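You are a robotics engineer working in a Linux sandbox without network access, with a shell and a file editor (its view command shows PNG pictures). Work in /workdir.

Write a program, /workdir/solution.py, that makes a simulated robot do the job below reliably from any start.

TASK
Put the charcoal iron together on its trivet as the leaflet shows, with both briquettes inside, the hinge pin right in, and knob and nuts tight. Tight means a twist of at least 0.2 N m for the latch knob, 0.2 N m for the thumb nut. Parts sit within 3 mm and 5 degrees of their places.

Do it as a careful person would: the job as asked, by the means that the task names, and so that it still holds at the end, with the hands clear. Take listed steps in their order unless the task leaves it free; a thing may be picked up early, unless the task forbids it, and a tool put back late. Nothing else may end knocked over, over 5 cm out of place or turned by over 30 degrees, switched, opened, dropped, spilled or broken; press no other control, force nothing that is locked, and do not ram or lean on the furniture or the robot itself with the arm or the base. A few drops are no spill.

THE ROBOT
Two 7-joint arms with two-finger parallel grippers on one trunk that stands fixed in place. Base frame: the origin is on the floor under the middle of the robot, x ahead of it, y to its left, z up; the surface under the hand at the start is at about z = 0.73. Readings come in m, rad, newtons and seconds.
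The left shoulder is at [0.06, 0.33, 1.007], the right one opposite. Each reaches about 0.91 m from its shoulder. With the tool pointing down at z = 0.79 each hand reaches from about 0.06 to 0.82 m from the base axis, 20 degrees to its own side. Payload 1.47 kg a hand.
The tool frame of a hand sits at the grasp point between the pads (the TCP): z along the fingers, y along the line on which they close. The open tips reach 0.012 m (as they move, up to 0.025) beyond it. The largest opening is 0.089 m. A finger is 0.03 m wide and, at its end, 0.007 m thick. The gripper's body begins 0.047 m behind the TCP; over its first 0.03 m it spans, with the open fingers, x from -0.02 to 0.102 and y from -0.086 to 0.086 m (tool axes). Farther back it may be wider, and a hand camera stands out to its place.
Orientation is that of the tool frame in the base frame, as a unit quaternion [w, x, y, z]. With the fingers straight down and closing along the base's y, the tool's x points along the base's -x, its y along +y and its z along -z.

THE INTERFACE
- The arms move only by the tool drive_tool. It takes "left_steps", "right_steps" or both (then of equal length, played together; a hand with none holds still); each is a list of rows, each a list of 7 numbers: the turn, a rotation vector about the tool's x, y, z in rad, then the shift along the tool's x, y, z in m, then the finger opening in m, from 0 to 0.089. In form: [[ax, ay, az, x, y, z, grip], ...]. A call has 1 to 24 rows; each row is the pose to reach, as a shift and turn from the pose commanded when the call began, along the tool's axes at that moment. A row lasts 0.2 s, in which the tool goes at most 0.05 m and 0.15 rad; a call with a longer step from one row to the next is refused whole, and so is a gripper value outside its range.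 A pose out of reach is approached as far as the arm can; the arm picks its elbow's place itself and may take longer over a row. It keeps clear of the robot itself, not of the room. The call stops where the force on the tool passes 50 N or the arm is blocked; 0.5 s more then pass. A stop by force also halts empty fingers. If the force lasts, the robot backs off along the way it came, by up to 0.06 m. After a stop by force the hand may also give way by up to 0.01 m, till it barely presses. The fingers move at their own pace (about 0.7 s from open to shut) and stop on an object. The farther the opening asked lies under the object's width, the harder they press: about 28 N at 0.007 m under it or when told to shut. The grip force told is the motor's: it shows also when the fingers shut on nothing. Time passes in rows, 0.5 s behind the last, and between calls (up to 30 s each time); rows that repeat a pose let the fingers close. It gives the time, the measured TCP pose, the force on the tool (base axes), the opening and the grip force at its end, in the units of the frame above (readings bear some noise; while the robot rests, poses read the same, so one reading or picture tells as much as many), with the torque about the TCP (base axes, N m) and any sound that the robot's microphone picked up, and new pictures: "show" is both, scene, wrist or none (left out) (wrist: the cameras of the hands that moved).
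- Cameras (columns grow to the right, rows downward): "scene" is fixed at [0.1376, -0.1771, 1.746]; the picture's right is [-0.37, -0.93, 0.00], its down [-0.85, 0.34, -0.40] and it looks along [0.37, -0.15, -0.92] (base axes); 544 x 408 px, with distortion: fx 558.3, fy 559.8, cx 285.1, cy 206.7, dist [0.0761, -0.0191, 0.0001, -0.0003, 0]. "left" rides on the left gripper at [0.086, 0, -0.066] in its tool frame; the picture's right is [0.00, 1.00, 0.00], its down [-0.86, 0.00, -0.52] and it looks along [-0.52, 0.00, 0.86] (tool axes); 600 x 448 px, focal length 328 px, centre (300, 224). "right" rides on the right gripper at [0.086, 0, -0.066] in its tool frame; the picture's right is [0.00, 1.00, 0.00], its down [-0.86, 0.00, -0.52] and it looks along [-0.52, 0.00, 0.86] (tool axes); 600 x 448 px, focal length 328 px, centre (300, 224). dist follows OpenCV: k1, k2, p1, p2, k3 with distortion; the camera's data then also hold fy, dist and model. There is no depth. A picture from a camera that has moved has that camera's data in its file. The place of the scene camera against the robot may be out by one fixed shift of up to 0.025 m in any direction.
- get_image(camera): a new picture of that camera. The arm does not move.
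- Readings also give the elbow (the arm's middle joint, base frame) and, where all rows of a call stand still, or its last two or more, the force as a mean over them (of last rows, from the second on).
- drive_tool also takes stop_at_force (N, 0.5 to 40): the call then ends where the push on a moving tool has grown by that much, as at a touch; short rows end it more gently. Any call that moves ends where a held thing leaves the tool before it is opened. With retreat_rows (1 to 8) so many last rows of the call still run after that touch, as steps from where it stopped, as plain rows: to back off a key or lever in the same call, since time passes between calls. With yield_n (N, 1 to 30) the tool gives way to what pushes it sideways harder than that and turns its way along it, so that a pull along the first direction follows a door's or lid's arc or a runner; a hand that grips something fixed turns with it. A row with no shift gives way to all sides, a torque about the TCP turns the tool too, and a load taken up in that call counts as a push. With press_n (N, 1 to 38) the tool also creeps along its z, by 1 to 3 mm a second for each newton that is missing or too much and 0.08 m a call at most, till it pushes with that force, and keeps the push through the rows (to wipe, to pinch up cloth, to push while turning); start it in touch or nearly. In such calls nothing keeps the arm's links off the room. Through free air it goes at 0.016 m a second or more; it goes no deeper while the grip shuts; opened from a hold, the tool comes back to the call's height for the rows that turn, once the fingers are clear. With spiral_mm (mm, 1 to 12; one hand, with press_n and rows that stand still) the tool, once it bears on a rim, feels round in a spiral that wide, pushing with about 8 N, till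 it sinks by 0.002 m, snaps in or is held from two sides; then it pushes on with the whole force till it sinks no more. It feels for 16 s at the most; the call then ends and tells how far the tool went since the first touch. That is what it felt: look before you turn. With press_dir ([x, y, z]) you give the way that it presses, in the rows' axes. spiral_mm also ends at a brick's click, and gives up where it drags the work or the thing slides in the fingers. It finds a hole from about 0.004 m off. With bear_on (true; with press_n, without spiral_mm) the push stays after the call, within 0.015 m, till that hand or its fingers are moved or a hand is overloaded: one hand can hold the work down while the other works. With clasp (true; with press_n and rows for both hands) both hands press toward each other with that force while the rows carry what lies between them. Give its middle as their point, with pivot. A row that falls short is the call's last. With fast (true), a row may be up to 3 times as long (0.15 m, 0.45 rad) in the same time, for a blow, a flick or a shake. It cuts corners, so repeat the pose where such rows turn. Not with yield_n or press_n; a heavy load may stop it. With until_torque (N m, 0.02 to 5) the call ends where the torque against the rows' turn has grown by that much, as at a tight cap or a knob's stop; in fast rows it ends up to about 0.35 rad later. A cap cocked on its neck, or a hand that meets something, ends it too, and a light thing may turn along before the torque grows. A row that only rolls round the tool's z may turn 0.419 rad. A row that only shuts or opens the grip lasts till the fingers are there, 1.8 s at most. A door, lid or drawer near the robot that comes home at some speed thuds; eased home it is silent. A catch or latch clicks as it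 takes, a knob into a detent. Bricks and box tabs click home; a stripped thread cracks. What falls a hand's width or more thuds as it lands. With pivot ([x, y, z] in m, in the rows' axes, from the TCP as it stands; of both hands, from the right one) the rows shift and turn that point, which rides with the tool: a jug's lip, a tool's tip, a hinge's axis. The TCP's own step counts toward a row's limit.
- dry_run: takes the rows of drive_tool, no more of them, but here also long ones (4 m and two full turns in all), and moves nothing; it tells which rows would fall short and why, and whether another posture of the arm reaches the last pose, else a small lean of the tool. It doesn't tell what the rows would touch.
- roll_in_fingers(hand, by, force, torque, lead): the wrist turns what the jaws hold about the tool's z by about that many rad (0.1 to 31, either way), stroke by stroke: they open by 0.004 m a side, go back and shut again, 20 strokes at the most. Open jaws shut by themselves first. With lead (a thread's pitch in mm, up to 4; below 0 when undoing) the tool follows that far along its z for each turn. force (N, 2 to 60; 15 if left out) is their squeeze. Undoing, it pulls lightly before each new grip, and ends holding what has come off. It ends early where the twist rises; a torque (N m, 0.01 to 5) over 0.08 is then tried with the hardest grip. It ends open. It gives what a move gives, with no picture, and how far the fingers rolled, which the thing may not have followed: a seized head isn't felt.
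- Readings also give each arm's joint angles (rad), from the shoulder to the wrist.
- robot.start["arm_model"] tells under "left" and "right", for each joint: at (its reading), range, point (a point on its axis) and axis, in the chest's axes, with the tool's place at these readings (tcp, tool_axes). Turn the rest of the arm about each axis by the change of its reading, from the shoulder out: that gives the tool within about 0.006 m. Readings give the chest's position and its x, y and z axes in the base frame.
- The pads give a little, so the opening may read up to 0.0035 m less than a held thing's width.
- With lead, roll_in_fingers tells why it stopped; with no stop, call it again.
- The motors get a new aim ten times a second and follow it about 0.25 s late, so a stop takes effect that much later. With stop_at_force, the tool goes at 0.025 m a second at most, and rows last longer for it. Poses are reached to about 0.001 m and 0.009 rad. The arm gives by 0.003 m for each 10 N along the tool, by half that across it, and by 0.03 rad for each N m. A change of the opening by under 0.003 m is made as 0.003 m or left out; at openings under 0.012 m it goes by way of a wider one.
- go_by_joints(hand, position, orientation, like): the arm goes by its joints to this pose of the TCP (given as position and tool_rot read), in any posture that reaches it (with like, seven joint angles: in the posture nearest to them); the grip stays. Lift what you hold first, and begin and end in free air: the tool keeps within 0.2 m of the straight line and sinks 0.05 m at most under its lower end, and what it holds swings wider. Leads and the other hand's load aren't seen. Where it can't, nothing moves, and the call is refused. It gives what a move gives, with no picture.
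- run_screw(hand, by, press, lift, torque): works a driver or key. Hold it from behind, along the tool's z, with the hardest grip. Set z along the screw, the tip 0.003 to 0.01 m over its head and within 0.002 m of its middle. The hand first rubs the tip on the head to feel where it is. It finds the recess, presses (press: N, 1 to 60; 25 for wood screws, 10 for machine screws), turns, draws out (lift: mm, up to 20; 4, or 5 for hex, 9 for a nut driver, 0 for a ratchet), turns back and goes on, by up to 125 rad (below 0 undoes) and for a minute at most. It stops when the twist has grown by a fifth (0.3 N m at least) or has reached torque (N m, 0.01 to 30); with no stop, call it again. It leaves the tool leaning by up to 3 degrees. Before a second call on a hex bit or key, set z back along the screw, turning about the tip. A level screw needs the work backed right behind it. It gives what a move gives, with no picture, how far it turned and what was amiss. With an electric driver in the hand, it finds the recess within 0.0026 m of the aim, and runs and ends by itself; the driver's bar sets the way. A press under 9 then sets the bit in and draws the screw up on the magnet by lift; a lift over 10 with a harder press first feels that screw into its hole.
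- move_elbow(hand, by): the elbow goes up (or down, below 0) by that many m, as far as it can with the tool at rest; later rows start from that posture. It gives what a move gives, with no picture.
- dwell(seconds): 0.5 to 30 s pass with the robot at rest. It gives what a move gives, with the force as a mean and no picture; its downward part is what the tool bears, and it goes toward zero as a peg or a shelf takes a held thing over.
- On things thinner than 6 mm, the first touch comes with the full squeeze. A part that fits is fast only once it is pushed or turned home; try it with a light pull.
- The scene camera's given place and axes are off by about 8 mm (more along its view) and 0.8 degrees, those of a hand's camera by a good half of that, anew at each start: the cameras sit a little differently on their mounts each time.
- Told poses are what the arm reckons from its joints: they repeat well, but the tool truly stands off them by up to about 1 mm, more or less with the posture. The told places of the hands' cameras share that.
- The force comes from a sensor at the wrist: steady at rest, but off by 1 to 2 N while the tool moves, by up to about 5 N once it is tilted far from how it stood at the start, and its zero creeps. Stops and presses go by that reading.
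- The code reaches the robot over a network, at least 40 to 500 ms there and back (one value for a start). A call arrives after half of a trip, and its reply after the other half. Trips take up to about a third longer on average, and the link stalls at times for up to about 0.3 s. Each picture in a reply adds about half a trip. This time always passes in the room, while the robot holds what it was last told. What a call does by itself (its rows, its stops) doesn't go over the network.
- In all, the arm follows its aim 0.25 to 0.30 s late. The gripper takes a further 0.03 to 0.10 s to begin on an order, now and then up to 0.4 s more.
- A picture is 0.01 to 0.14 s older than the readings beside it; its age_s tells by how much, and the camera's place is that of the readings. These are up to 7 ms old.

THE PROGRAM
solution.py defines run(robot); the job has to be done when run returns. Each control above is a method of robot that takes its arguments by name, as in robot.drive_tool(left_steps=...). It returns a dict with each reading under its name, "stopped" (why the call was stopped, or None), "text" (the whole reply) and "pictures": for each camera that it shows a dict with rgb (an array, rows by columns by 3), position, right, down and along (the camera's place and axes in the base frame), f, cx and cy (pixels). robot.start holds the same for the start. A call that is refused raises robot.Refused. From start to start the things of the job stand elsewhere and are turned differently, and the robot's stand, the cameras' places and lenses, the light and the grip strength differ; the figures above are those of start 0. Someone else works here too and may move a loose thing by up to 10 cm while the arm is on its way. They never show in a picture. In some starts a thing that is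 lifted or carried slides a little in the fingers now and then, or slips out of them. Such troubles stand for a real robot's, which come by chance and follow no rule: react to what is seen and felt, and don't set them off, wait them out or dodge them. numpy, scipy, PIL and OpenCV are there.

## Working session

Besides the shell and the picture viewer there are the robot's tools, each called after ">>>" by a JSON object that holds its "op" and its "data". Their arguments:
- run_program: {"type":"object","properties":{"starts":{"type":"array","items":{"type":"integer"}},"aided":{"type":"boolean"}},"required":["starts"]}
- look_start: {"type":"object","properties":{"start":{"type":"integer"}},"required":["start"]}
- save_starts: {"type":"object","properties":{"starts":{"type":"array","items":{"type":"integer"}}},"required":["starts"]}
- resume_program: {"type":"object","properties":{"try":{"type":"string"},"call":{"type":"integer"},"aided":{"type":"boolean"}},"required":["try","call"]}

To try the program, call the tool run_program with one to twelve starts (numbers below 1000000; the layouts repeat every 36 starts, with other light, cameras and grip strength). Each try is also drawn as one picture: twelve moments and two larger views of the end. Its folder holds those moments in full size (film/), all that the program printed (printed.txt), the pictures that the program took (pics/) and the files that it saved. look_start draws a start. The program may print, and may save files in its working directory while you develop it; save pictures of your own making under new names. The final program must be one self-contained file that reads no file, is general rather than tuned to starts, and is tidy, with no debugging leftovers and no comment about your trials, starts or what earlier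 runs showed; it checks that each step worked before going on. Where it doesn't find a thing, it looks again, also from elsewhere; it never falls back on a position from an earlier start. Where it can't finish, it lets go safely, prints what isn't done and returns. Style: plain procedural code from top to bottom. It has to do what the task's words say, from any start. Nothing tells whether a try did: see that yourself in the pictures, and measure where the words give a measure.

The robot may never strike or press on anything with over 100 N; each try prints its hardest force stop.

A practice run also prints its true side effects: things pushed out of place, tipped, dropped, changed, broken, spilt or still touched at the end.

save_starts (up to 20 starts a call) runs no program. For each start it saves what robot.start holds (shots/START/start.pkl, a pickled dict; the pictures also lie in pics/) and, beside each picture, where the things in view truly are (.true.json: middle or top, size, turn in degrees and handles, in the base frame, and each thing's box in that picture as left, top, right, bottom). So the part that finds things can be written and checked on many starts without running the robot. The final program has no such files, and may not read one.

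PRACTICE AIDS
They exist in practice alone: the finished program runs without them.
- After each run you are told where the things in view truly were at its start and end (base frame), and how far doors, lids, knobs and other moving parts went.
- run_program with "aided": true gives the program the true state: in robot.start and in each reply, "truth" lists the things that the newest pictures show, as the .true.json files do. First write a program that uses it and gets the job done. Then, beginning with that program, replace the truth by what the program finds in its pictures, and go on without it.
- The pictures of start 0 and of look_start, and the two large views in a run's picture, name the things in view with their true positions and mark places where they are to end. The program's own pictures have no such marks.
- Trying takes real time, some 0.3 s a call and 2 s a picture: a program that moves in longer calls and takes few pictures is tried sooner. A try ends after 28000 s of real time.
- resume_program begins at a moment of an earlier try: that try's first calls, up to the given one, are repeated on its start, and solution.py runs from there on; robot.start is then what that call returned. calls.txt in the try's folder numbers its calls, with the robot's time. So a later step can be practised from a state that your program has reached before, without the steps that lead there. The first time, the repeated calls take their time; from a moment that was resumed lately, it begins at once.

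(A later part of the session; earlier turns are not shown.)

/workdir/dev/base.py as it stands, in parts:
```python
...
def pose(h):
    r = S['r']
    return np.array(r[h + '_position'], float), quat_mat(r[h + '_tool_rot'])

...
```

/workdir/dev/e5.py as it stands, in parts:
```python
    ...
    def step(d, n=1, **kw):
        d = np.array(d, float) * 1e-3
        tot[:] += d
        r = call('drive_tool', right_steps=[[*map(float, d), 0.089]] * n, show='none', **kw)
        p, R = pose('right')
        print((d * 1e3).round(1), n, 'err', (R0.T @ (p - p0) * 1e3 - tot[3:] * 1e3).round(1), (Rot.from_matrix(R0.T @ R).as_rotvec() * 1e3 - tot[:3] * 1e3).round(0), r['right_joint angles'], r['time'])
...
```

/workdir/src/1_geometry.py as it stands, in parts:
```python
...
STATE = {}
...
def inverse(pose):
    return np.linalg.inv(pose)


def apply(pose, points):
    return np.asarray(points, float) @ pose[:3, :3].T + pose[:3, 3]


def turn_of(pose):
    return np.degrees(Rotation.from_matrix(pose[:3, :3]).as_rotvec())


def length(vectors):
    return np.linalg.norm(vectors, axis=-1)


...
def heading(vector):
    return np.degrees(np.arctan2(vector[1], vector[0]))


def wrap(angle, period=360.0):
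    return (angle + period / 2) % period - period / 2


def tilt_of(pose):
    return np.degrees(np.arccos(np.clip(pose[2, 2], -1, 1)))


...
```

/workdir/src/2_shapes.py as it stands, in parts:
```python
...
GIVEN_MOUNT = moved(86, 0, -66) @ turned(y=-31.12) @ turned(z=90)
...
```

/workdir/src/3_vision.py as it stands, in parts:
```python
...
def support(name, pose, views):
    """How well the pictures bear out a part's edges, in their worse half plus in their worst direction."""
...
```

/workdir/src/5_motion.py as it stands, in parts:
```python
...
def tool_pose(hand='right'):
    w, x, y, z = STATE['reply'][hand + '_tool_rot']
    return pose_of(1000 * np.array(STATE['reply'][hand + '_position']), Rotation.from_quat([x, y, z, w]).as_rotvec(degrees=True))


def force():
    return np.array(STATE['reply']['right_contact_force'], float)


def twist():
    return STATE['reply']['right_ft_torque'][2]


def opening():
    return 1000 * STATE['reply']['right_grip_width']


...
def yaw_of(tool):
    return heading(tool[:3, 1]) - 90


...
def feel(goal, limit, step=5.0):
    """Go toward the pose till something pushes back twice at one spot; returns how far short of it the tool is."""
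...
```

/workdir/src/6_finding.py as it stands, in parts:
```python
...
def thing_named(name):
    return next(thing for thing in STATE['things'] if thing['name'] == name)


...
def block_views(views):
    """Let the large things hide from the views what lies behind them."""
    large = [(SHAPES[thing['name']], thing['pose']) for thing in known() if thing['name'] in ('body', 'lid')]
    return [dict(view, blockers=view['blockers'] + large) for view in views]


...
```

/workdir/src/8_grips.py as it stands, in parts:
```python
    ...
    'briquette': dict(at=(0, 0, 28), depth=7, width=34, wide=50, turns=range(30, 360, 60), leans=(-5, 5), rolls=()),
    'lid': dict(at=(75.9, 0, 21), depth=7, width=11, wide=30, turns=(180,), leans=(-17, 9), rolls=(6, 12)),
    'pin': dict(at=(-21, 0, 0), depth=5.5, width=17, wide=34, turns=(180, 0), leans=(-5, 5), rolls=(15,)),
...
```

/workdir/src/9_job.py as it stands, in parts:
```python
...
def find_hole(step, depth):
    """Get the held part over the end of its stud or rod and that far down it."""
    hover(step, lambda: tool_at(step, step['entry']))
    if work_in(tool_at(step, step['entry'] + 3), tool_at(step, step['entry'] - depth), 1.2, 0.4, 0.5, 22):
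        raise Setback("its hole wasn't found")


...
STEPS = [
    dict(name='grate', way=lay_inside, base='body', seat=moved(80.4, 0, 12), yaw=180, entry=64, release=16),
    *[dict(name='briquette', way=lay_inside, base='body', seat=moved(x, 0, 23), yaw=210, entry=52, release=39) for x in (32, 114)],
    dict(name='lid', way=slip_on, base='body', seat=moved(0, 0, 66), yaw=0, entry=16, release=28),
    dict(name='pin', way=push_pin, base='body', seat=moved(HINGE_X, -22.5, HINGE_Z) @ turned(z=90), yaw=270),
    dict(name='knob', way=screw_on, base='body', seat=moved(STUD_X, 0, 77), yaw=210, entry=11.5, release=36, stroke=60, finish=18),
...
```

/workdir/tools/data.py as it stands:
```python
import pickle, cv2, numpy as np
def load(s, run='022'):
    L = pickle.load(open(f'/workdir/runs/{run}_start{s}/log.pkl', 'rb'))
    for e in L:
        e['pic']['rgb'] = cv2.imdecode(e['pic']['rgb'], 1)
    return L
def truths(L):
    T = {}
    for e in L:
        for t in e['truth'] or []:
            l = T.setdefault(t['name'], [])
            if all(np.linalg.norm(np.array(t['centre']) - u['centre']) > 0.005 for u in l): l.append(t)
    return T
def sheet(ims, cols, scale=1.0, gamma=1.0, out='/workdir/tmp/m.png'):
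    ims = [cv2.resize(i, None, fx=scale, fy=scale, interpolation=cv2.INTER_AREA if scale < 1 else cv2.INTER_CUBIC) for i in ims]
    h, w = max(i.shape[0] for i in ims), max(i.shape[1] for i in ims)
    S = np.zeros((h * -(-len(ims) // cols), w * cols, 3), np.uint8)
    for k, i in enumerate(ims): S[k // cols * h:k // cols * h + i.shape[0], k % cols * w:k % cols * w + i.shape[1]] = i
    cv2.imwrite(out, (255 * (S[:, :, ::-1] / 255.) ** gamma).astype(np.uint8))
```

```bash
cd /workdir && cat src/9_*.py; cat tools/build.py; cat tools/env.py; ls dev tools
```

```text
# ------------------------------------------------------------------ putting parts in their places

def tool_at(step, rise=0.0):
    """The tool pose at which the held part stands that far over its place."""
    base = thing_named(step['base'])['pose']
    seat = base @ step['seat']
    wanted = pointing_down((0, 0, 0), heading(base[:3, 0]) + step['yaw']) @ STATE['hold']
    return moved(z=rise) @ spun_like(step['name'], seat, wanted) @ inverse(STATE['hold'])


def sight_iron(name, views):
    """Fit the body or the lid afresh, with whatever else stands in the pictures' way."""
    thing = thing_named(name)
    others = [(SHAPES[other['name']], other['pose']) for other in known() if other.get('placed') and other is not thing]
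    views = [dict(view, blockers=view['blockers'] + others) for view in views]
    pose = fit(name, thing['pose'], views, (1.5, 1.5, 0.4, 0.01, 0.01, 0.7))
    if support(name, pose, views) < 0.2 * STATE['clarity']:
        raise Setback("the iron isn't to be made out")
    change = pose @ inverse(thing['pose'])
    for other in known():
        if other.get('placed') or other['name'] == 'body':
            other['pose'] = change @ other['pose']


def hover(step, start):
    """Bring the held part to where its way in starts, measuring the iron and the hold on the way."""
    views = []
    for side in (55, -55):
        travel(aloft(start()) @ moved(y=side))
        views.append(take_view())
    measure_hold(views)
    sight_iron(step['base'], views)
    if not ready_to_place(step['name'], STATE['hold']):
        raise Setback('it has slid in the fingers')
    travel(moved(z=10) @ start())
    views.append(take_view())
    measure_hold(views[-1:])
    sight_iron(step['base'], views)


def work_in(start, goal, limit, row, pitch, tries, slack=0.8):
    """Feel the held part along a line, trying a spiral of offsets wherever it catches; returns how far short it stays."""
    way, whole = unit(goal[:3, 3] - start[:3, 3]), length(goal[:3, 3] - start[:3, 3])
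    across = unit(np.cross(way, (0.3, 0.5, 0.8)))
    centre, best, count = np.zeros(3), 0.0, 0
    while count < tries:
        offset = centre + pitch * np.sqrt(count) * (np.cos(2.4 * count) * across + np.sin(2.4 * count) * np.cross(way, across))
        move(moved(*offset + max(best - 2.5, 0) * way) @ start)
        stopped = move(moved(*offset) @ goal, step=row, stop_at_force=limit)
        gone = (tool_pose()[:3, 3] - start[:3, 3]) @ way
        if not stopped or gone > whole - slack:
            return 0.0
        if gone > best + 2:
            centre, count = offset, 0
        best, count = max(best, gone), count + 1
        shift((max(best - 2.5, 0) - gone) * way, rest=0)
    return whole - best


def find_hole(step, depth):
    """Get the held part over the end of its stud or rod and that far down it."""
    hover(step, lambda: tool_at(step, step['entry']))
    if work_in(tool_at(step, step['entry'] + 3), tool_at(step, step['entry'] - depth), 1.2, 0.4, 0.5, 22):
        raise Setback("its hole wasn't found")


def lower(step, limit, row):
    """Let the held part down from where it is; returns how far over its place it stays."""
    goal = moved(z=tool_at(step, -3)[2, 3] - STATE['aim'][2, 3]) @ STATE['aim']
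    work_in(STATE['aim'], goal, limit, row, 0.3, 9, slack=4.8)
    feel(moved(z=goal[2, 3] - STATE['aim'][2, 3]) @ STATE['aim'], limit, 0.8)
    return tool_pose()[2, 3] - tool_at(step)[2, 3]


def lay_inside(step):
    hover(step, lambda: tool_at(step, step['entry']))
    move(tool_at(step, step['entry']))
    if lower(step, 3, 1.5) > 5:
        raise Setback("it doesn't go down")
    let_go(step['release'], 65)


def slip_on(step):
    find_hole(step, 5)
    if lower(step, 2.5, 0.8 if step['name'] == 'lid' else 1.5) > 2.5 and step['name'] == 'lid':
        raise Setback("it doesn't go down")
    let_go(step['release'], 30)


def push_pin(step):
    """Start the pin through the lugs, then push it home by its head with the shut fingers."""
    def drawn_back(distance):
        return moved(*-distance * along) @ tool_at(step)

    along = (thing_named('body')['pose'] @ step['seat'])[:3, 0]
    hover(step, lambda: drawn_back(54))
    front = 16 - STATE['hold'][0, 3]
    if work_in(drawn_back(52), drawn_back(27 + front), 2.5, 0.8, 0.6, 14) > 8:
        raise Setback("it doesn't go into the lugs")
    pin, STATE['held'] = STATE['held'], None
    pin['pose'] = tool_pose() @ STATE['hold']
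    set_grip(GRIPS['pin']['width'] + 5)
    seat = thing_named('body')['pose'] @ step['seat']
    home = seat @ pointing_down((-18 - 15.7, 0, finger_reach(0) - 5), 180)
    behind = moved(*((pin['pose'] - seat)[:3, 3] @ along - 5) * along) @ home
    shift((behind - STATE['aim'])[:3, 3] @ along * along, step=8)
    set_grip(0)
    move(behind)
    short = 0.0
    for limit in (2.5, 4.0):
        short = feel(moved(*2.5 * along) @ home, limit, 0.7)
    shift(-8 * along)
    pin['pose'] = moved(*(2.5 - short) * along) @ seat
    if short > 5:
        raise Setback("it doesn't go home")


def screw_on(step):
    """Start a knob or nut on its thread, run it down in strokes and tighten it."""
    find_hole(step, 3.5)
    feel(moved(z=-6) @ STATE['aim'], 3, 0.4)
    first, stroke = heading(thing_named(step['base'])['pose'][:3, 0]) + step['yaw'], step['stroke']
    place = apply(thing_named(step['base'])['pose'] @ step['seat'], (0, 0, 3 + finger_reach(opening())))
    place[:2] = (tool_pose() @ STATE['hold'])[:2, 3]
    part, STATE['held'] = STATE['held'], None
    part['pose'] = thing_named(step['base'])['pose'] @ step['seat']
    shift(-0.8 * UP)
    for count in range(int(10 * 360 / stroke)):
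        pull = force()
        poses = rolls(STATE['aim'], stroke)
        if drive(poses + poses[-1:], until_torque=0.3):
            break
        place[:2] += 0.04 * (pull + force() - 2 * STATE['rest force'])[:2] * (count > 0)
        grip = pointing_down(place, first)
        poses = [STATE['aim']] + rolls(STATE['aim'], -stroke) + [grip] * 2
        drive(poses, [step['release']] * len(poses))
        STATE['rest force'], rest_twist = force(), twist()
        drive([grip] * 2 + [moved(z=-0.6) @ grip], [0] * 3)
    else:
        let_go(step['release'], 30)
        raise Setback("it doesn't come down its thread")
    most = 0.0
    for _ in range(step['finish'] // 3):
        drive([STATE['aim'] @ turned(z=3)] * 3)
        most = max(most, abs(twist() - rest_twist))
        if most > 0.3:
            break
    let_go(step['release'], 30)


def confirm(step, part):
    """Look whether the part sits in its place."""
    views, above = [], aloft(STATE['aim'])
    for side in (30, -30):
        travel(above @ moved(y=side))
        views.append(take_view())
    seat = spun_like(step['name'], thing_named(step['base'])['pose'] @ step['seat'], part['pose'])
    part.update(pose=seat, placed=True)
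    return views


STEPS = [
    dict(name='grate', way=lay_inside, base='body', seat=moved(80.4, 0, 12), yaw=180, entry=64, release=16),
    *[dict(name='briquette', way=lay_inside, base='body', seat=moved(x, 0, 23), yaw=210, entry=52, release=39) for x in (32, 114)],
    dict(name='lid', way=slip_on, base='body', seat=moved(0, 0, 66), yaw=0, entry=16, release=28),
    dict(name='pin', way=push_pin, base='body', seat=moved(HINGE_X, -22.5, HINGE_Z) @ turned(z=90), yaw=270),
    dict(name='knob', way=screw_on, base='body', seat=moved(STUD_X, 0, 77), yaw=210, entry=11.5, release=36, stroke=60, finish=18),
    *[dict(name='pillar', way=slip_on, base='lid', seat=moved(x, 0, LID_TOP), yaw=270, entry=94.5, release=32) for x in ROD_XS],
    dict(name='handle', way=slip_on, base='lid', seat=moved(75, 0, 67), yaw=180, entry=38.5, release=42),
    *[dict(name='nut', way=screw_on, base='lid', seat=moved(x, 0, 93), yaw=330, entry=12.5, release=38, stroke=120, finish=60) for x in ROD_XS],
]


def carry_out(step):
    for _ in range(6):
        try:
            fetch(step['name'])
            part = STATE['held']
            step['way'](step)
            confirm(step, part)
            return True
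        except Setback as setback:
            print(f"{step['name']}: {setback}")
    return False


def run(robot):
    begin(robot)
    survey()
    for step in STEPS:
        if not carry_out(step):
            print('not done:', step['name'])
            break
import sys, glob
fs = sorted(glob.glob('/workdir/src/*.py')) + ['/workdir/dev/' + f + '.py' for f in sys.argv[1:]]
open('/workdir/solution.py', 'w').write(''.join(open(f).read() for f in fs))
compile(open('/workdir/solution.py').read(), 'solution.py', 'exec')
import sys, pickle, time; sys.path.insert(0, '/workdir/tools')
from data import *
import glob
for f in sorted(glob.glob('/workdir/src/*.py')): exec(compile(open(f).read(), f, 'exec'))
np.set_printoptions(suppress=True, linewidth=170, precision=2)
NOMINAL = GIVEN_MOUNT; STATE['mount'] = NOMINAL.copy()
NAMES = {'charcoal iron body': 'body', 'iron lid': 'lid', 'fire grate': 'grate', 'charcoal briquette': 'briquette', 'wooden handle': 'handle', 'hinge pin': 'pin', 'latch knob': 'knob', 'thumb nut': 'nut', 'handle pillar': 'pillar'}
MID = dict(body=(87.5, 0, 44.5), lid=(87.5, 0, 53), grate=(0, 0, 24), briquette=(0, 0, 18), handle=(0, 0, 13), pin=(14.5, 0, 0), knob=(0, 0, 15.5), nut=(0, 0, 7), pillar=(0, 0, 28))
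def true_pose(t):
    n = NAMES[t['name']]
    return moved(*(np.array(t['centre']) * 1000)) @ turned(z=t['yaw'] + dict(pin=90, knob=30).get(n, 0)) @ moved(*(-np.array(MID[n])))
def mkview(e, camrot=True):
    tp, tR = e['pose']; T = np.eye(4); T[:3, :3] = tR; T[:3, 3] = np.array(tp) * 1000
    p = e['pic']
    if camrot: T[:3, :3] = np.array([p['right'], p['down'], p['along']]).T @ NOMINAL[:3, :3].T
    T = pose_of(T[:3, 3], turn_of(T))
    v = view_of(p, T, e['w'] * 1000); v['tag'] = e.get('tag'); v['blockers'] = []; return v
def overlay(view, items, scale=3, crop=True, gamma=0.7, pad=15):
    im = cv2.resize((255 * (view['rgb'] / 255.) ** gamma).astype(np.uint8), None, fx=scale, fy=scale, interpolation=cv2.INTER_CUBIC); allp = []
    for shape, cam in items:
        f, px, n = sighted(shape, view, cam); allp.append(px)
        for p in px: cv2.circle(im, tuple(np.rint(((p + 0.5) * scale - 0.5) * 4).astype(int)), 3, (0, 255, 0), -1, cv2.LINE_AA, 2)
    allp = np.vstack(allp)
    if crop and len(allp):
        a, b = np.maximum(allp.min(0) - pad, 0).astype(int) * scale, (allp.max(0) + pad).astype(int) * scale
        im = im[a[1]:b[1], a[0]:b[0]]
    return im
def incam(view, pose): return inverse(view['tool'] @ STATE['mount']) @ pose
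dev:
a1.py
a10.py
a2.py
a3.py
a4.py
a5.py
a6.py
a7.py
a8.py
a9.py
ah.py
base.py
c1.py
dbg.py
e1.py
e2.py
e3.py
e4.py
e5.py
kin.py
motion.py
shapes0.py
w1.py

tools:
build.py
bundle.py
calib.py
data.py
env.py
mont.py
plans.py
rv.py
st.sh
stock.py
stockerr.py
truths.py
```

```bash
cd /workdir && cat dev/dbg.py; echo ------; cat tools/data.py; echo -----; tail -8 tools/env.py; cat tools/mont.py; ls runs | tail -20; ls runs/022_start0 runs/023_start*/ | head -40; df -h . | tail -1
```

```text
import pickle
H = 'right'
def say(tag, hand=None):
    hand = hand or H
    r = STATE['reply']; p, R = tool_pose(hand)
    extra = [l for l in r['text'].split('\n') if not l.startswith(('time', 'left', 'right', 'chest', 'pictures', 'truth'))]
    print('%-14s t%.0f' % (tag, r['time']), (p * 1000).round(1), 'yaw %.1f' % wrap(yaw_of(R)), 'F', r[hand + '_contact_force'], 'T', r[hand + '_ft_torque'], 'w', r[hand + '_grip_width'], r[hand + '_gripper_force'], ' | '.join(extra)[:400])

def snap(name, cam=None):
    cam = cam or H
    r = STATE['robot'].get_image(camera=cam)
    pic = r['pictures'][cam]
    pickle.dump({'pic': pic, 'pose': tool_pose(cam) if cam != 'scene' else None, 'truth': r.get('truth'), 'w': opening(H)}, open(name + '.pkl', 'wb'))
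    cv2.imwrite(name + '.png', pic['rgb'][:, :, ::-1])
    note(r)

TRUTH = {}
def note(r):
    names = {}
    for t in r.get('truth') or []:
        names.setdefault(t['name'], []).append(t)
    TRUTH.update(names)

def tell(*names):
    for n in names:
        for t in TRUTH.get(n, []): print('    true', n, t['centre'], t['yaw'], t['tilt'], t['foot_top_z'])

def dbg_begin(robot):
    if 'arm_model' not in robot.start:
        robot.start['arm_model'] = pickle.load(open('/workdir/shots/0/start.pkl', 'rb'))['arm_model']
    begin(robot); note(robot.start)
    for h in ('left', 'right'):
        if robot.start[h + '_gripper_force'] > 5: STATE['grip'][h] = 0.0
        else: STATE['grip'][h] = min(OPEN, robot.start[h + '_grip_width'])
------
import pickle, cv2, numpy as np
def load(s, run='022'):
    L = pickle.load(open(f'/workdir/runs/{run}_start{s}/log.pkl', 'rb'))
    for e in L:
        e['pic']['rgb'] = cv2.imdecode(e['pic']['rgb'], 1)
    return L
def truths(L):
    T = {}
    for e in L:
        for t in e['truth'] or []:
            l = T.setdefault(t['name'], [])
            if all(np.linalg.norm(np.array(t['centre']) - u['centre']) > 0.005 for u in l): l.append(t)
    return T
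def sheet(ims, cols, scale=1.0, gamma=1.0, out='/workdir/tmp/m.png'):
    ims = [cv2.resize(i, None, fx=scale, fy=scale, interpolation=cv2.INTER_AREA if scale < 1 else cv2.INTER_CUBIC) for i in ims]
    h, w = max(i.shape[0] for i in ims), max(i.shape[1] for i in ims)
    S = np.zeros((h * -(-len(ims) // cols), w * cols, 3), np.uint8)
    for k, i in enumerate(ims): S[k // cols * h:k // cols * h + i.shape[0], k % cols * w:k % cols * w + i.shape[1]] = i
    cv2.imwrite(out, (255 * (S[:, :, ::-1] / 255.) ** gamma).astype(np.uint8))
-----
        f, px, n = sighted(shape, view, cam); allp.append(px)
        for p in px: cv2.circle(im, tuple(np.rint(((p + 0.5) * scale - 0.5) * 4).astype(int)), 3, (0, 255, 0), -1, cv2.LINE_AA, 2)
    allp = np.vstack(allp)
    if crop and len(allp):
        a, b = np.maximum(allp.min(0) - pad, 0).astype(int) * scale, (allp.max(0) + pad).astype(int) * scale
        im = im[a[1]:b[1], a[0]:b[0]]
    return im
def incam(view, pose): return inverse(view['tool'] @ STATE['mount']) @ pose
import sys, cv2, numpy as np, os
out=sys.argv[1]; cols=int(sys.argv[2]); sc=float(sys.argv[3]); fs=sys.argv[4:]
g=float(os.environ.get('G',1)); crop=os.environ.get('CROP')
ims=[cv2.imread(f) for f in fs]
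if crop:
    a=[int(v) for v in crop.split(',')]; ims=[i[a[1]:a[3],a[0]:a[2]] for i in ims]
ims=[(255*(i/255.)**g).astype(np.uint8) for i in ims]
ims=[cv2.resize(i,None,fx=sc,fy=sc,interpolation=cv2.INTER_CUBIC if sc>1 else cv2.INTER_AREA) for i in ims]
h=max(i.shape[0] for i in ims); w=max(i.shape[1] for i in ims)
rows=(len(ims)+cols-1)//cols
M=np.zeros((rows*h,cols*w,3),np.uint8)
for k,i in enumerate(ims):
    r,c=divmod(k,cols); M[r*h:r*h+i.shape[0],c*w:c*w+i.shape[1]]=i
    cv2.putText(M,'/'.join(fs[k].replace('/pics','').split('/')[-2:]),(c*w+4,r*h+14),0,0.45,(0,255,255),1)
cv2.imwrite(out,M)
015_start0
016_start0
017_start0
018_start0
019_start0
020_start0
021_start0
022_start0
022_start1
022_start10
022_start11
022_start2
022_start3
022_start4
022_start5
022_start6
022_start7
022_start8
022_start9
023_start1
runs/022_start0:
calls.txt
film
film.png
log.pkl
pics
printed.txt
solution.py

runs/023_start1/:
calls.txt
film
film.png
pics
printed.txt
s440_890_270.png
s540_820_180.png
s540_820_270.png
s540_890_270.png
s640_890_270.png
solution.py
wall.png
/dev/vda        252G  2.1G   80G   3% /
```

```bash
cd /workdir && cat dev/a6.py | head -80; echo ....; cat dev/a10.py | head -80; echo; head -c 1500 shots/0/pics/000_right.true.json
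```

```text
def rolls(pose, degrees):
    n = int(np.ceil(abs(degrees) / 21))
    return [(pose[0], pose[1] @ turn([0, 0, np.radians(degrees) * k / n])) for k in range(1, n + 1)]
def run(robot):
    dbg_begin(robot)
    say('start')
    p = STATE['aim'][H][0].copy()
    for k in range(45):
        a = STATE['aim'][H]
        if k:
            p[2] = 0.827 + finger_reach(0.0264)
            rows = [a] + rolls(a, yaw_of(a[1]) % 360 - 120) + [(p, pointing_down(120))] * 4
            drive(H, rows, [0.036] * (len(rows) - 2) + [0.0] * 2)
        f0, t0 = force(H), STATE['reply']['right_ft_torque'][2]
        w = opening(H)
        rows = rolls(STATE['aim'][H], 60 if k else 30)
        r = drive(H, rows + rows[-1:], until_torque=0.3)
        y = yaw_of(tool_pose(H)[1]) % 360
        print(k, 't%.0f' % r['time'], (p * 1000).round(1), 'w', w, f0, t0, '->', force(H), r['right_ft_torque'][2], 'yaw %.1f' % y, r['stopped'])
        if k % 6 == 5 or r['stopped']:
            snap('s%d' % k); tell('latch knob', 'charcoal iron body')
        if r['stopped']: break
        p[:2] += 0.08 * MM * (f0 + force(H))[:2] / 2
    still(3); say('hold')
    set_grip(H, 0.036); say('open'); shift(H, UP * 0.08); snap('end'); tell('latch knob', 'charcoal iron body', 'iron lid')
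....
def run(robot):
    dbg_begin(robot)
    BODY[:] += [0.001, 0.0013, 0]
    tip = np.array([0.314, -0.524, 0.737])
    set_grip(H, 0.046); over(tip, pointing_down(111), 0.99); move(H, tip + UP * 0.085); snap('h_see')
    pick(tip, 111, 0.028, slack=0.016, z=0.82); snap('h_held'); tell('wooden handle')
    R = pointing_down(90)
    contact = body(76, 0, 172) + UP * (0.007 + finger_reach(0.028))
    over(contact, R, 0.99); snap('h_high')
    move(H, contact + UP * 0.006); snap('h_over'); tell('wooden handle', 'iron lid')
    ok = probe(contact, R, depth=0.005, tries=25)
    snap('h_in'); tell('wooden handle')
    if not ok: return
    shift(H, -UP * 0.045, step=0.002, stop_at_force=5); say('down'); snap('h_down'); tell('wooden handle', 'iron lid')
    set_grip(H, 0.044); shift(H, UP * 0.06); snap('h_end'); tell('wooden handle')
    tip = np.array([0.607, -0.467, 0.733])
    set_grip(H, 0.044); over(tip, pointing_down(270), 0.99); move(H, tip + UP * 0.075); snap('n_see')
    pick(tip, 270, 0.0266, slack=0.016, z=0.82); snap('n_held'); tell('thumb nut')
    R = pointing_down(180)
    contact = body(26, 0, 172) + UP * (0.003 + finger_reach(0.0266))
    over(contact, R, 0.99); snap('n_high')
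    move(H, contact + UP * 0.006); snap('n_over'); tell('thumb nut')
    move(H, contact - UP * 0.008, step=0.0005, stop_at_force=2); say('touch'); print(contact); snap('n_touch'); tell('thumb nut')
    for k in range(4):
        r = call('roll_in_fingers', hand='right', by=20, lead=1.0, force=15, torque=0.3)
        say('roll'); snap('r%d' % k); tell('thumb nut', 'charcoal iron body')
        track(H, *tool_pose(H)); STATE['grip'][H] = opening(H)
        if r['stopped']: break
    set_grip(H, 0)
    for k in range(12):
        r = drive(H, rolls(STATE['aim'][H], 1.0) * 3)
        print(k, 'yaw %.1f' % yaw_of(tool_pose(H)[1]), r['right_ft_torque'], force(H), opening(H), r['right_gripper_force'])
        if abs(r['right_ft_torque'][2]) > 0.42: break
    snap('tight'); tell('thumb nut', 'charcoal iron body')

{"time_s": 0.0, "things": [{"name": "fire grate", "centre": [0.538, -0.069, 0.754], "size": [0.148, 0.082, 0.048], "yaw": 160.0, "tilt": 0, "foot_top_z": [0.73, 0.778], "box": [498, 264, 600, 348]}, {"name": "charcoal briquette", "centre": [0.38, -0.081, 0.748], "size": [0.035, 0.04, 0.036], "yaw": -132.0, "tilt": 0, "foot_top_z": [0.73, 0.766], "box": [576, 193, 600, 233]}, {"name": "charcoal briquette", "centre": [0.334, -0.291, 0.748], "size": [0.035, 0.04, 0.036], "yaw": 91.0, "tilt": 0, "foot_top_z": [0.73, 0.766], "box": [406, 154, 453, 200]}, {"name": "iron lid", "centre": [0.591, -0.316, 0.783], "size": [0.215, 0.096, 0.106], "yaw": 87.0, "tilt": 0, "foot_top_z": [0.73, 0.836], "box": [304, 309, 436, 398]}, {"name": "hinge pin", "centre": [0.488, -0.57, 0.746], "size": [0.018, 0.016, 0.065], "yaw": -90.0, "tilt": 90, "foot_top_z": [0.738, 0.754], "box": [181, 262, 199, 304]}, {"name": "handle pillar", "centre": [0.383, -0.324, 0.758], "size": [0.018, 0.018, 0.056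], "yaw": 15.0, "tilt": 0, "foot_top_z": [0.73, 0.786], "box": [379, 202, 409, 242]}, {"name": "handle pillar", "centre": [0.345, -0.422, 0.758], "size": [0.018, 0.018, 0.056], "yaw": 32.0, "tilt": 0, "foot_top_z": [0.73, 0.786], "box": [296, 172, 316, 211]}, {"name": "wooden handle", "centre": [0.314, -0.525, 0.743], "size": [0.136, 0.028, 0.026], "yaw": 111.0, "tilt": 0, "foot_top_z": [0.73, 0.756], "box": [144, 122, 271, 193]}, {"name": "latch knob", "centre": [0.579, -0.607, 0.745], "size": [0.027, 0.027, 
```

```bash
cd /workdir && ls runs/022_start0/pics | head -12; ls runs/022_start0/pics | wc -l; head -c 700 runs/022_start0/calls.txt; cat runs/022_start0/pics/002_right.json 2>/dev/null | head -c 900; du -sh runs/022_start0
```

```text
000_left.json
000_left.png
000_right.json
000_right.png
000_scene.json
000_scene.png
005_right.json
005_right.png
007_right.json
007_right.png
010_right.json
010_right.png
60
1 2.9 s drive_tool
2 8.4 s drive_tool
3 9.9 s drive_tool
4 10.1 s get_image
5 12.4 s drive_tool
6 12.6 s get_image
7 14.9 s drive_tool
8 15.1 s get_image
9 17.5 s drive_tool
10 17.8 s get_image
11 20.0 s drive_tool
12 20.2 s get_image
13 22.5 s drive_tool
14 22.7 s get_image
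15 25.1 s drive_tool
16 25.4 s get_image
17 27.6 s drive_tool
18 27.9 s get_image
19 30.1 s drive_tool
20 30.3 s get_image
21 32.8 s drive_tool
22 33.0 s get_image
23 35.2 s drive_tool
24 35.5 s get_image
25 37.7 s drive_tool
26 37.9 s get_image
27 40.8 s drive_tool
28 41.9 s drive_tool
29 42.1 s get_image
30 45.6 s drive_tool
31 46.7 s drive_tool
32 47.0 s get_image
33 52.6 s drive_tool
34 53.8 s drive_tool
35 54.0 s ge27M	runs/022_start0
```

```bash
cd /workdir && cat > dev/log.py <<'EOF'


# ---- dev hook
import pickle, sys, time, traceback, copy, os
np.set_printoptions(suppress=True, linewidth=200, precision=1)
_TR, _MV, _V, _N = open('trace.txt', 'w'), open('moves.txt', 'w'), [], [0]
_NAMES = {'charcoal iron body': 'body', 'iron lid': 'lid', 'fire grate': 'grate', 'charcoal briquette': 'briquette', 'wooden handle': 'handle', 'hinge pin': 'pin', 'latch knob': 'knob', 'thumb nut': 'nut', 'handle pillar': 'pillar'}
_MID = dict(body=(87.5, 0, 44.5), lid=(87.5, 0, 53), grate=(0, 0, 24), briquette=(0, 0, 18), handle=(0, 0, 13), pin=(14.5, 0, 0), knob=(0, 0, 15.5), nut=(0, 0, 7), pillar=(0, 0, 28))
_T = {}
def log(*a):
    print('%4d %5.0f' % (_N[0], STATE['reply']['time']), *a, file=_TR, flush=True)
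def _ps(P):
    return '%s y%.1f t%.1f' % (P[:3, 3], heading(P[:3, 0]), tilt_of(P))
def _ts(P):
    return '%s y%.1f t%.1f' % (P[:3, 3], yaw_of(P) % 360, 180 - tilt_of(P))
def _err(name, pose):
    c = apply(pose, _MID.get(name, (0, 0, 0)))
    ts = [t for t in _T.get('now') or [] if _NAMES.get(t['name']) == name]
    if not ts: return ''
    t = min(ts, key=lambda t: length(1000 * np.array(t['centre']) - c))
    return 'err %s dy%.1f truetilt %s' % (c - 1000 * np.array(t['centre']), wrap(heading(pose[:3, 0]) - t['yaw'] - dict(pin=90, knob=30).get(name, 0), KINDS[name][1]), t['tilt'])
_call = call
def call(name, **a):
    _N[0] += 1
    r = _call(name, **a)
    if r.get('truth'): _T['now'] = r['truth']
    f, st = sys._getframe(1), []
    while f and f.f_code.co_name != 'run':
        if f.f_code.co_name not in ('w', 'drive', 'carry_out'): st.append(f.f_code.co_name)
        f = f.f_back
    extra = [l for l in r['text'].split('\n') if not l.startswith(('time', 'left', 'right', 'chest', 'pictures', 'truth'))]
    print(_N[0], '%.1f' % r['time'], '/'.join(st[::-1]), len(a.get('right_steps', ())), _ts(tool_pose()), 'F', force(), 'T', r['right_ft_torque'], 'w%.1f' % opening(), r['right_gripper_force'], '|'.join(extra)[:200], file=_MV, flush=True)
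    if r['stopped'] and 'stop_at_force' not in a and 'until_torque' not in a: log('STOPPED', r['stopped'], '/'.join(st[::-1]))
    if 'right' in (r.get('pictures') or {}):
        p = r['pictures']['right']
        _V.append(dict(call=_N[0], stack=st[::-1], tool=tool_pose(), width=opening(), hold=STATE.get('hold'), held=STATE['held'] and STATE['held']['name'], mount=STATE['mount'], truth=r.get('truth'),
                       pic={k: v for k, v in p.items() if k != 'rgb'}, things=copy.deepcopy(STATE['things'])))
    return r
def _wrap(name, before=None, after=None):
    if name not in globals(): return
    f = globals()[name]
    def w(*a, **k):
        b = before and before(*a, **k)
        if b: log(name, b)
        try: r = f(*a, **k)
        except Setback as e:
            if not getattr(e, 'told', 0): log(name, 'SETBACK', e); e.told = 1
            raise
        s = after and after(r, *a, **k)
        if s: log(name, '->', s)
        return r
    globals()[name] = w
def _snap(step):
    pickle.dump(_V, open('views.pkl', 'wb'))
    k = next(i for i, s in enumerate(STEPS) if s is step)
    pickle.dump(dict(state={a: b for a, b in STATE.items() if a not in ('robot', 'reply')}, call=_N[0], step=k), open('state%d.pkl' % k, 'wb'))
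    return '==== %d %s' % (k, step['name'])
def _lean(h): return '%s lean %.1f side %.1f' % (h[:3, 3], -np.degrees(np.arctan2(h[0, 2], -h[2, 2])), np.degrees(h[1, 2]))
_wrap('carry_out', _snap)
_wrap('take_stock', None, lambda r, v: 'table %.1f side %.0f clar %.2f mount %s %s\n' % (STATE['table'], STATE['side'], STATE['clarity'], (inverse(GIVEN_MOUNT) @ STATE['mount'])[:3, 3], turn_of(inverse(GIVEN_MOUNT) @ STATE['mount'])) + '\n'.join('      %s %s %.2f' % (t['name'], _ps(t['pose']), t.get('score', 0)) for t in STATE['things']))
_wrap('plan_grip', None, lambda r, t: '%s tool %s hold %s' % (t['name'], _ts(t['pose'] @ r[0]), _lean(r[1])))
_wrap('sight', None, lambda r, t, v: '%s s%.2f %s' % (_ps(t['pose']), support(t['name'], t['pose'], block_views(v[-1:])), _err(t['name'], t['pose'])))
_wrap('pick_up', None, lambda r, t: 'w%.1f hold %s' % (opening(), _lean(STATE['hold'])))
_wrap('measure_hold', None, lambda r, v: '%s s%.2f %s' % (_lean(STATE['hold']), support(STATE['held']['name'], STATE['hold'], [dict(u, tool=np.eye(4), blockers=()) for u in v]), _err(STATE['held']['name'], tool_pose() @ STATE['hold'])))
_wrap('sight_iron', None, lambda r, n, v: '%s %s s%.2f %s' % (n, _ps(thing_named(n)['pose']), support(n, thing_named(n)['pose'], v), _err(n, thing_named(n)['pose'])))
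def _w0(*a, **k): _T['w0'] = _N[0], a[0][:3, 3]
_wrap('work_in', _w0, lambda r, *a, **k: 'short %.1f calls %d moved %s' % (r, _N[0] - _T['w0'][0], tool_pose()[:3, 3] - _T['w0'][1]))
_wrap('lower', None, lambda r, *a, **k: '%.1f' % r)
_wrap('feel', None, lambda r, *a, **k: r and '%.1f F %s' % (r, force()))
_wrap('let_go', lambda *a, **k: 'F %s T %s' % (force(), twist()))
_wrap('search', lambda *a: str(a))
_wrap('set_down', lambda *a: 'start')
_wrap('confirm', None, lambda r, s, p: _err(s['name'], p['pose']))
_run = run
def run(robot):
    try:
        if 'RESUME' in globals():
            d = pickle.load(open(RESUME, 'rb'))
            STATE.update(d['state'], robot=robot, reply=robot.start); _N[0] = d['call']
            STATE['aim'] = tool_pose()
            globals()['begin'] = globals()['survey'] = lambda *a: None
            _all = list(STEPS)
            _co = globals()['carry_out']
            globals()['carry_out'] = lambda s: True if [i for i, t in enumerate(STEPS) if t is s][0] < d['step'] or [i for i, t in enumerate(STEPS) if t is s][0] >= globals().get('UPTO', 99) else _co(s)
        _run(robot)
    except Exception:
        log(traceback.format_exc()); print(traceback.format_exc()[-600:])
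    pickle.dump(_V, open('views.pkl', 'wb'))
    log('END cpu %.0f' % time.process_time())
EOF
python3 - <<'EOF'
import re
p='/workdir/src/9_job.py'; s=open(p).read()
s=s.replace("""    find_hole(step, 3.5)
    feel(""","""    find_hole(step, 3.5)
    STATE['rest force'], rest_twist = force(), twist()
    feel(""")
open(p,'w').write(s)
p='/workdir/src/8_grips.py'; s=open(p).read()
s=s.replace("wide=30, turns=(180,)","wide=30, turns=(0, 180)")
open(p,'w').write(s)
EOF
python3 tools/build.py log
```

```text
(no output)
```

>>> {"op": "run_program", "data": {"starts": [0], "aided": true}}

```text
start 0: the program ran to its end; ended at 1475 s after 841 calls; force stops 0; side effects: none; picture: runs/024_start0/film.png
truly, at the start (base frame, m): fire grate middle [0.538, -0.069, 0.754], turned 160.0 degrees; charcoal briquette middle [0.38, -0.081, 0.748], turned -132.0 degrees; charcoal briquette middle [0.334, -0.291, 0.748], turned 91.0 degrees; iron lid middle [0.591, -0.316, 0.783], turned 87.0 degrees; hinge pin middle [0.488, -0.57, 0.746], turned -90.0 degrees; handle pillar middle [0.383, -0.324, 0.758], turned 15.0 degrees; handle pillar middle [0.345, -0.422, 0.758], turned 32.0 degrees; wooden handle middle [0.314, -0.525, 0.743], turned 111.0 degrees; latch knob middle [0.579, -0.607, 0.745], turned -10.0 degrees; thumb nut middle [0.607, -0.468, 0.737], turned 101.0 degrees; thumb nut middle [0.625, -0.519, 0.737], turned 146.0 degrees; charcoal iron body middle [0.46, -0.293, 0.791], turned -90.0 degrees; pressure screw middle [0.505, 0.065, 0.767], turned -90.0 degrees; wing nut middle [0.435, 0.095, 0.749], turned -90.0 degrees; spacer tube middle [0.58, 0.05, 0.764], turned -90.0 degrees; crank middle [0.322, 0.13, 0.741], turned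 0.0 degrees
truly, at the end (base frame, m): fire grate middle [0.461, -0.285, 0.783], turned -91.0 degrees; charcoal briquette middle [0.462, -0.237, 0.788], turned 149.0 degrees; charcoal briquette middle [0.461, -0.318, 0.788], turned 29.0 degrees; iron lid middle [0.461, -0.292, 0.866], turned -91.0 degrees; hinge pin middle [0.454, -0.193, 0.822], turned -91.0 degrees; handle pillar middle [0.46, -0.328, 0.852], turned -31.0 degrees; handle pillar middle [0.461, -0.228, 0.852], turned 44.0 degrees; wooden handle middle [0.461, -0.278, 0.893], turned 89.0 degrees; latch knob middle [0.458, -0.375, 0.839], turned -130.0 degrees; thumb nut middle [0.462, -0.229, 0.913], turned -125.0 degrees; thumb nut middle [0.46, -0.329, 0.913], turned -50.0 degrees; charcoal iron body middle [0.46, -0.292, 0.791], turned -91.0 degrees; upper roller middle [0.324, 0.44, 0.759], turned -180.0 degrees; lower roller middle [0.404, 0.426, 0.759], turned -180.0 degrees; leaflet middle [0.809, -0.156, 0.863], turned -87.0 degrees; wing nut middle [0.435, 0.18, 0.749], turned -90.0 degrees
lid: it isn't where it was
lid: it isn't where it was
lid: it isn't where it was
lid: it slipped out of the fingers
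knob: it slipped out of the fingers
```

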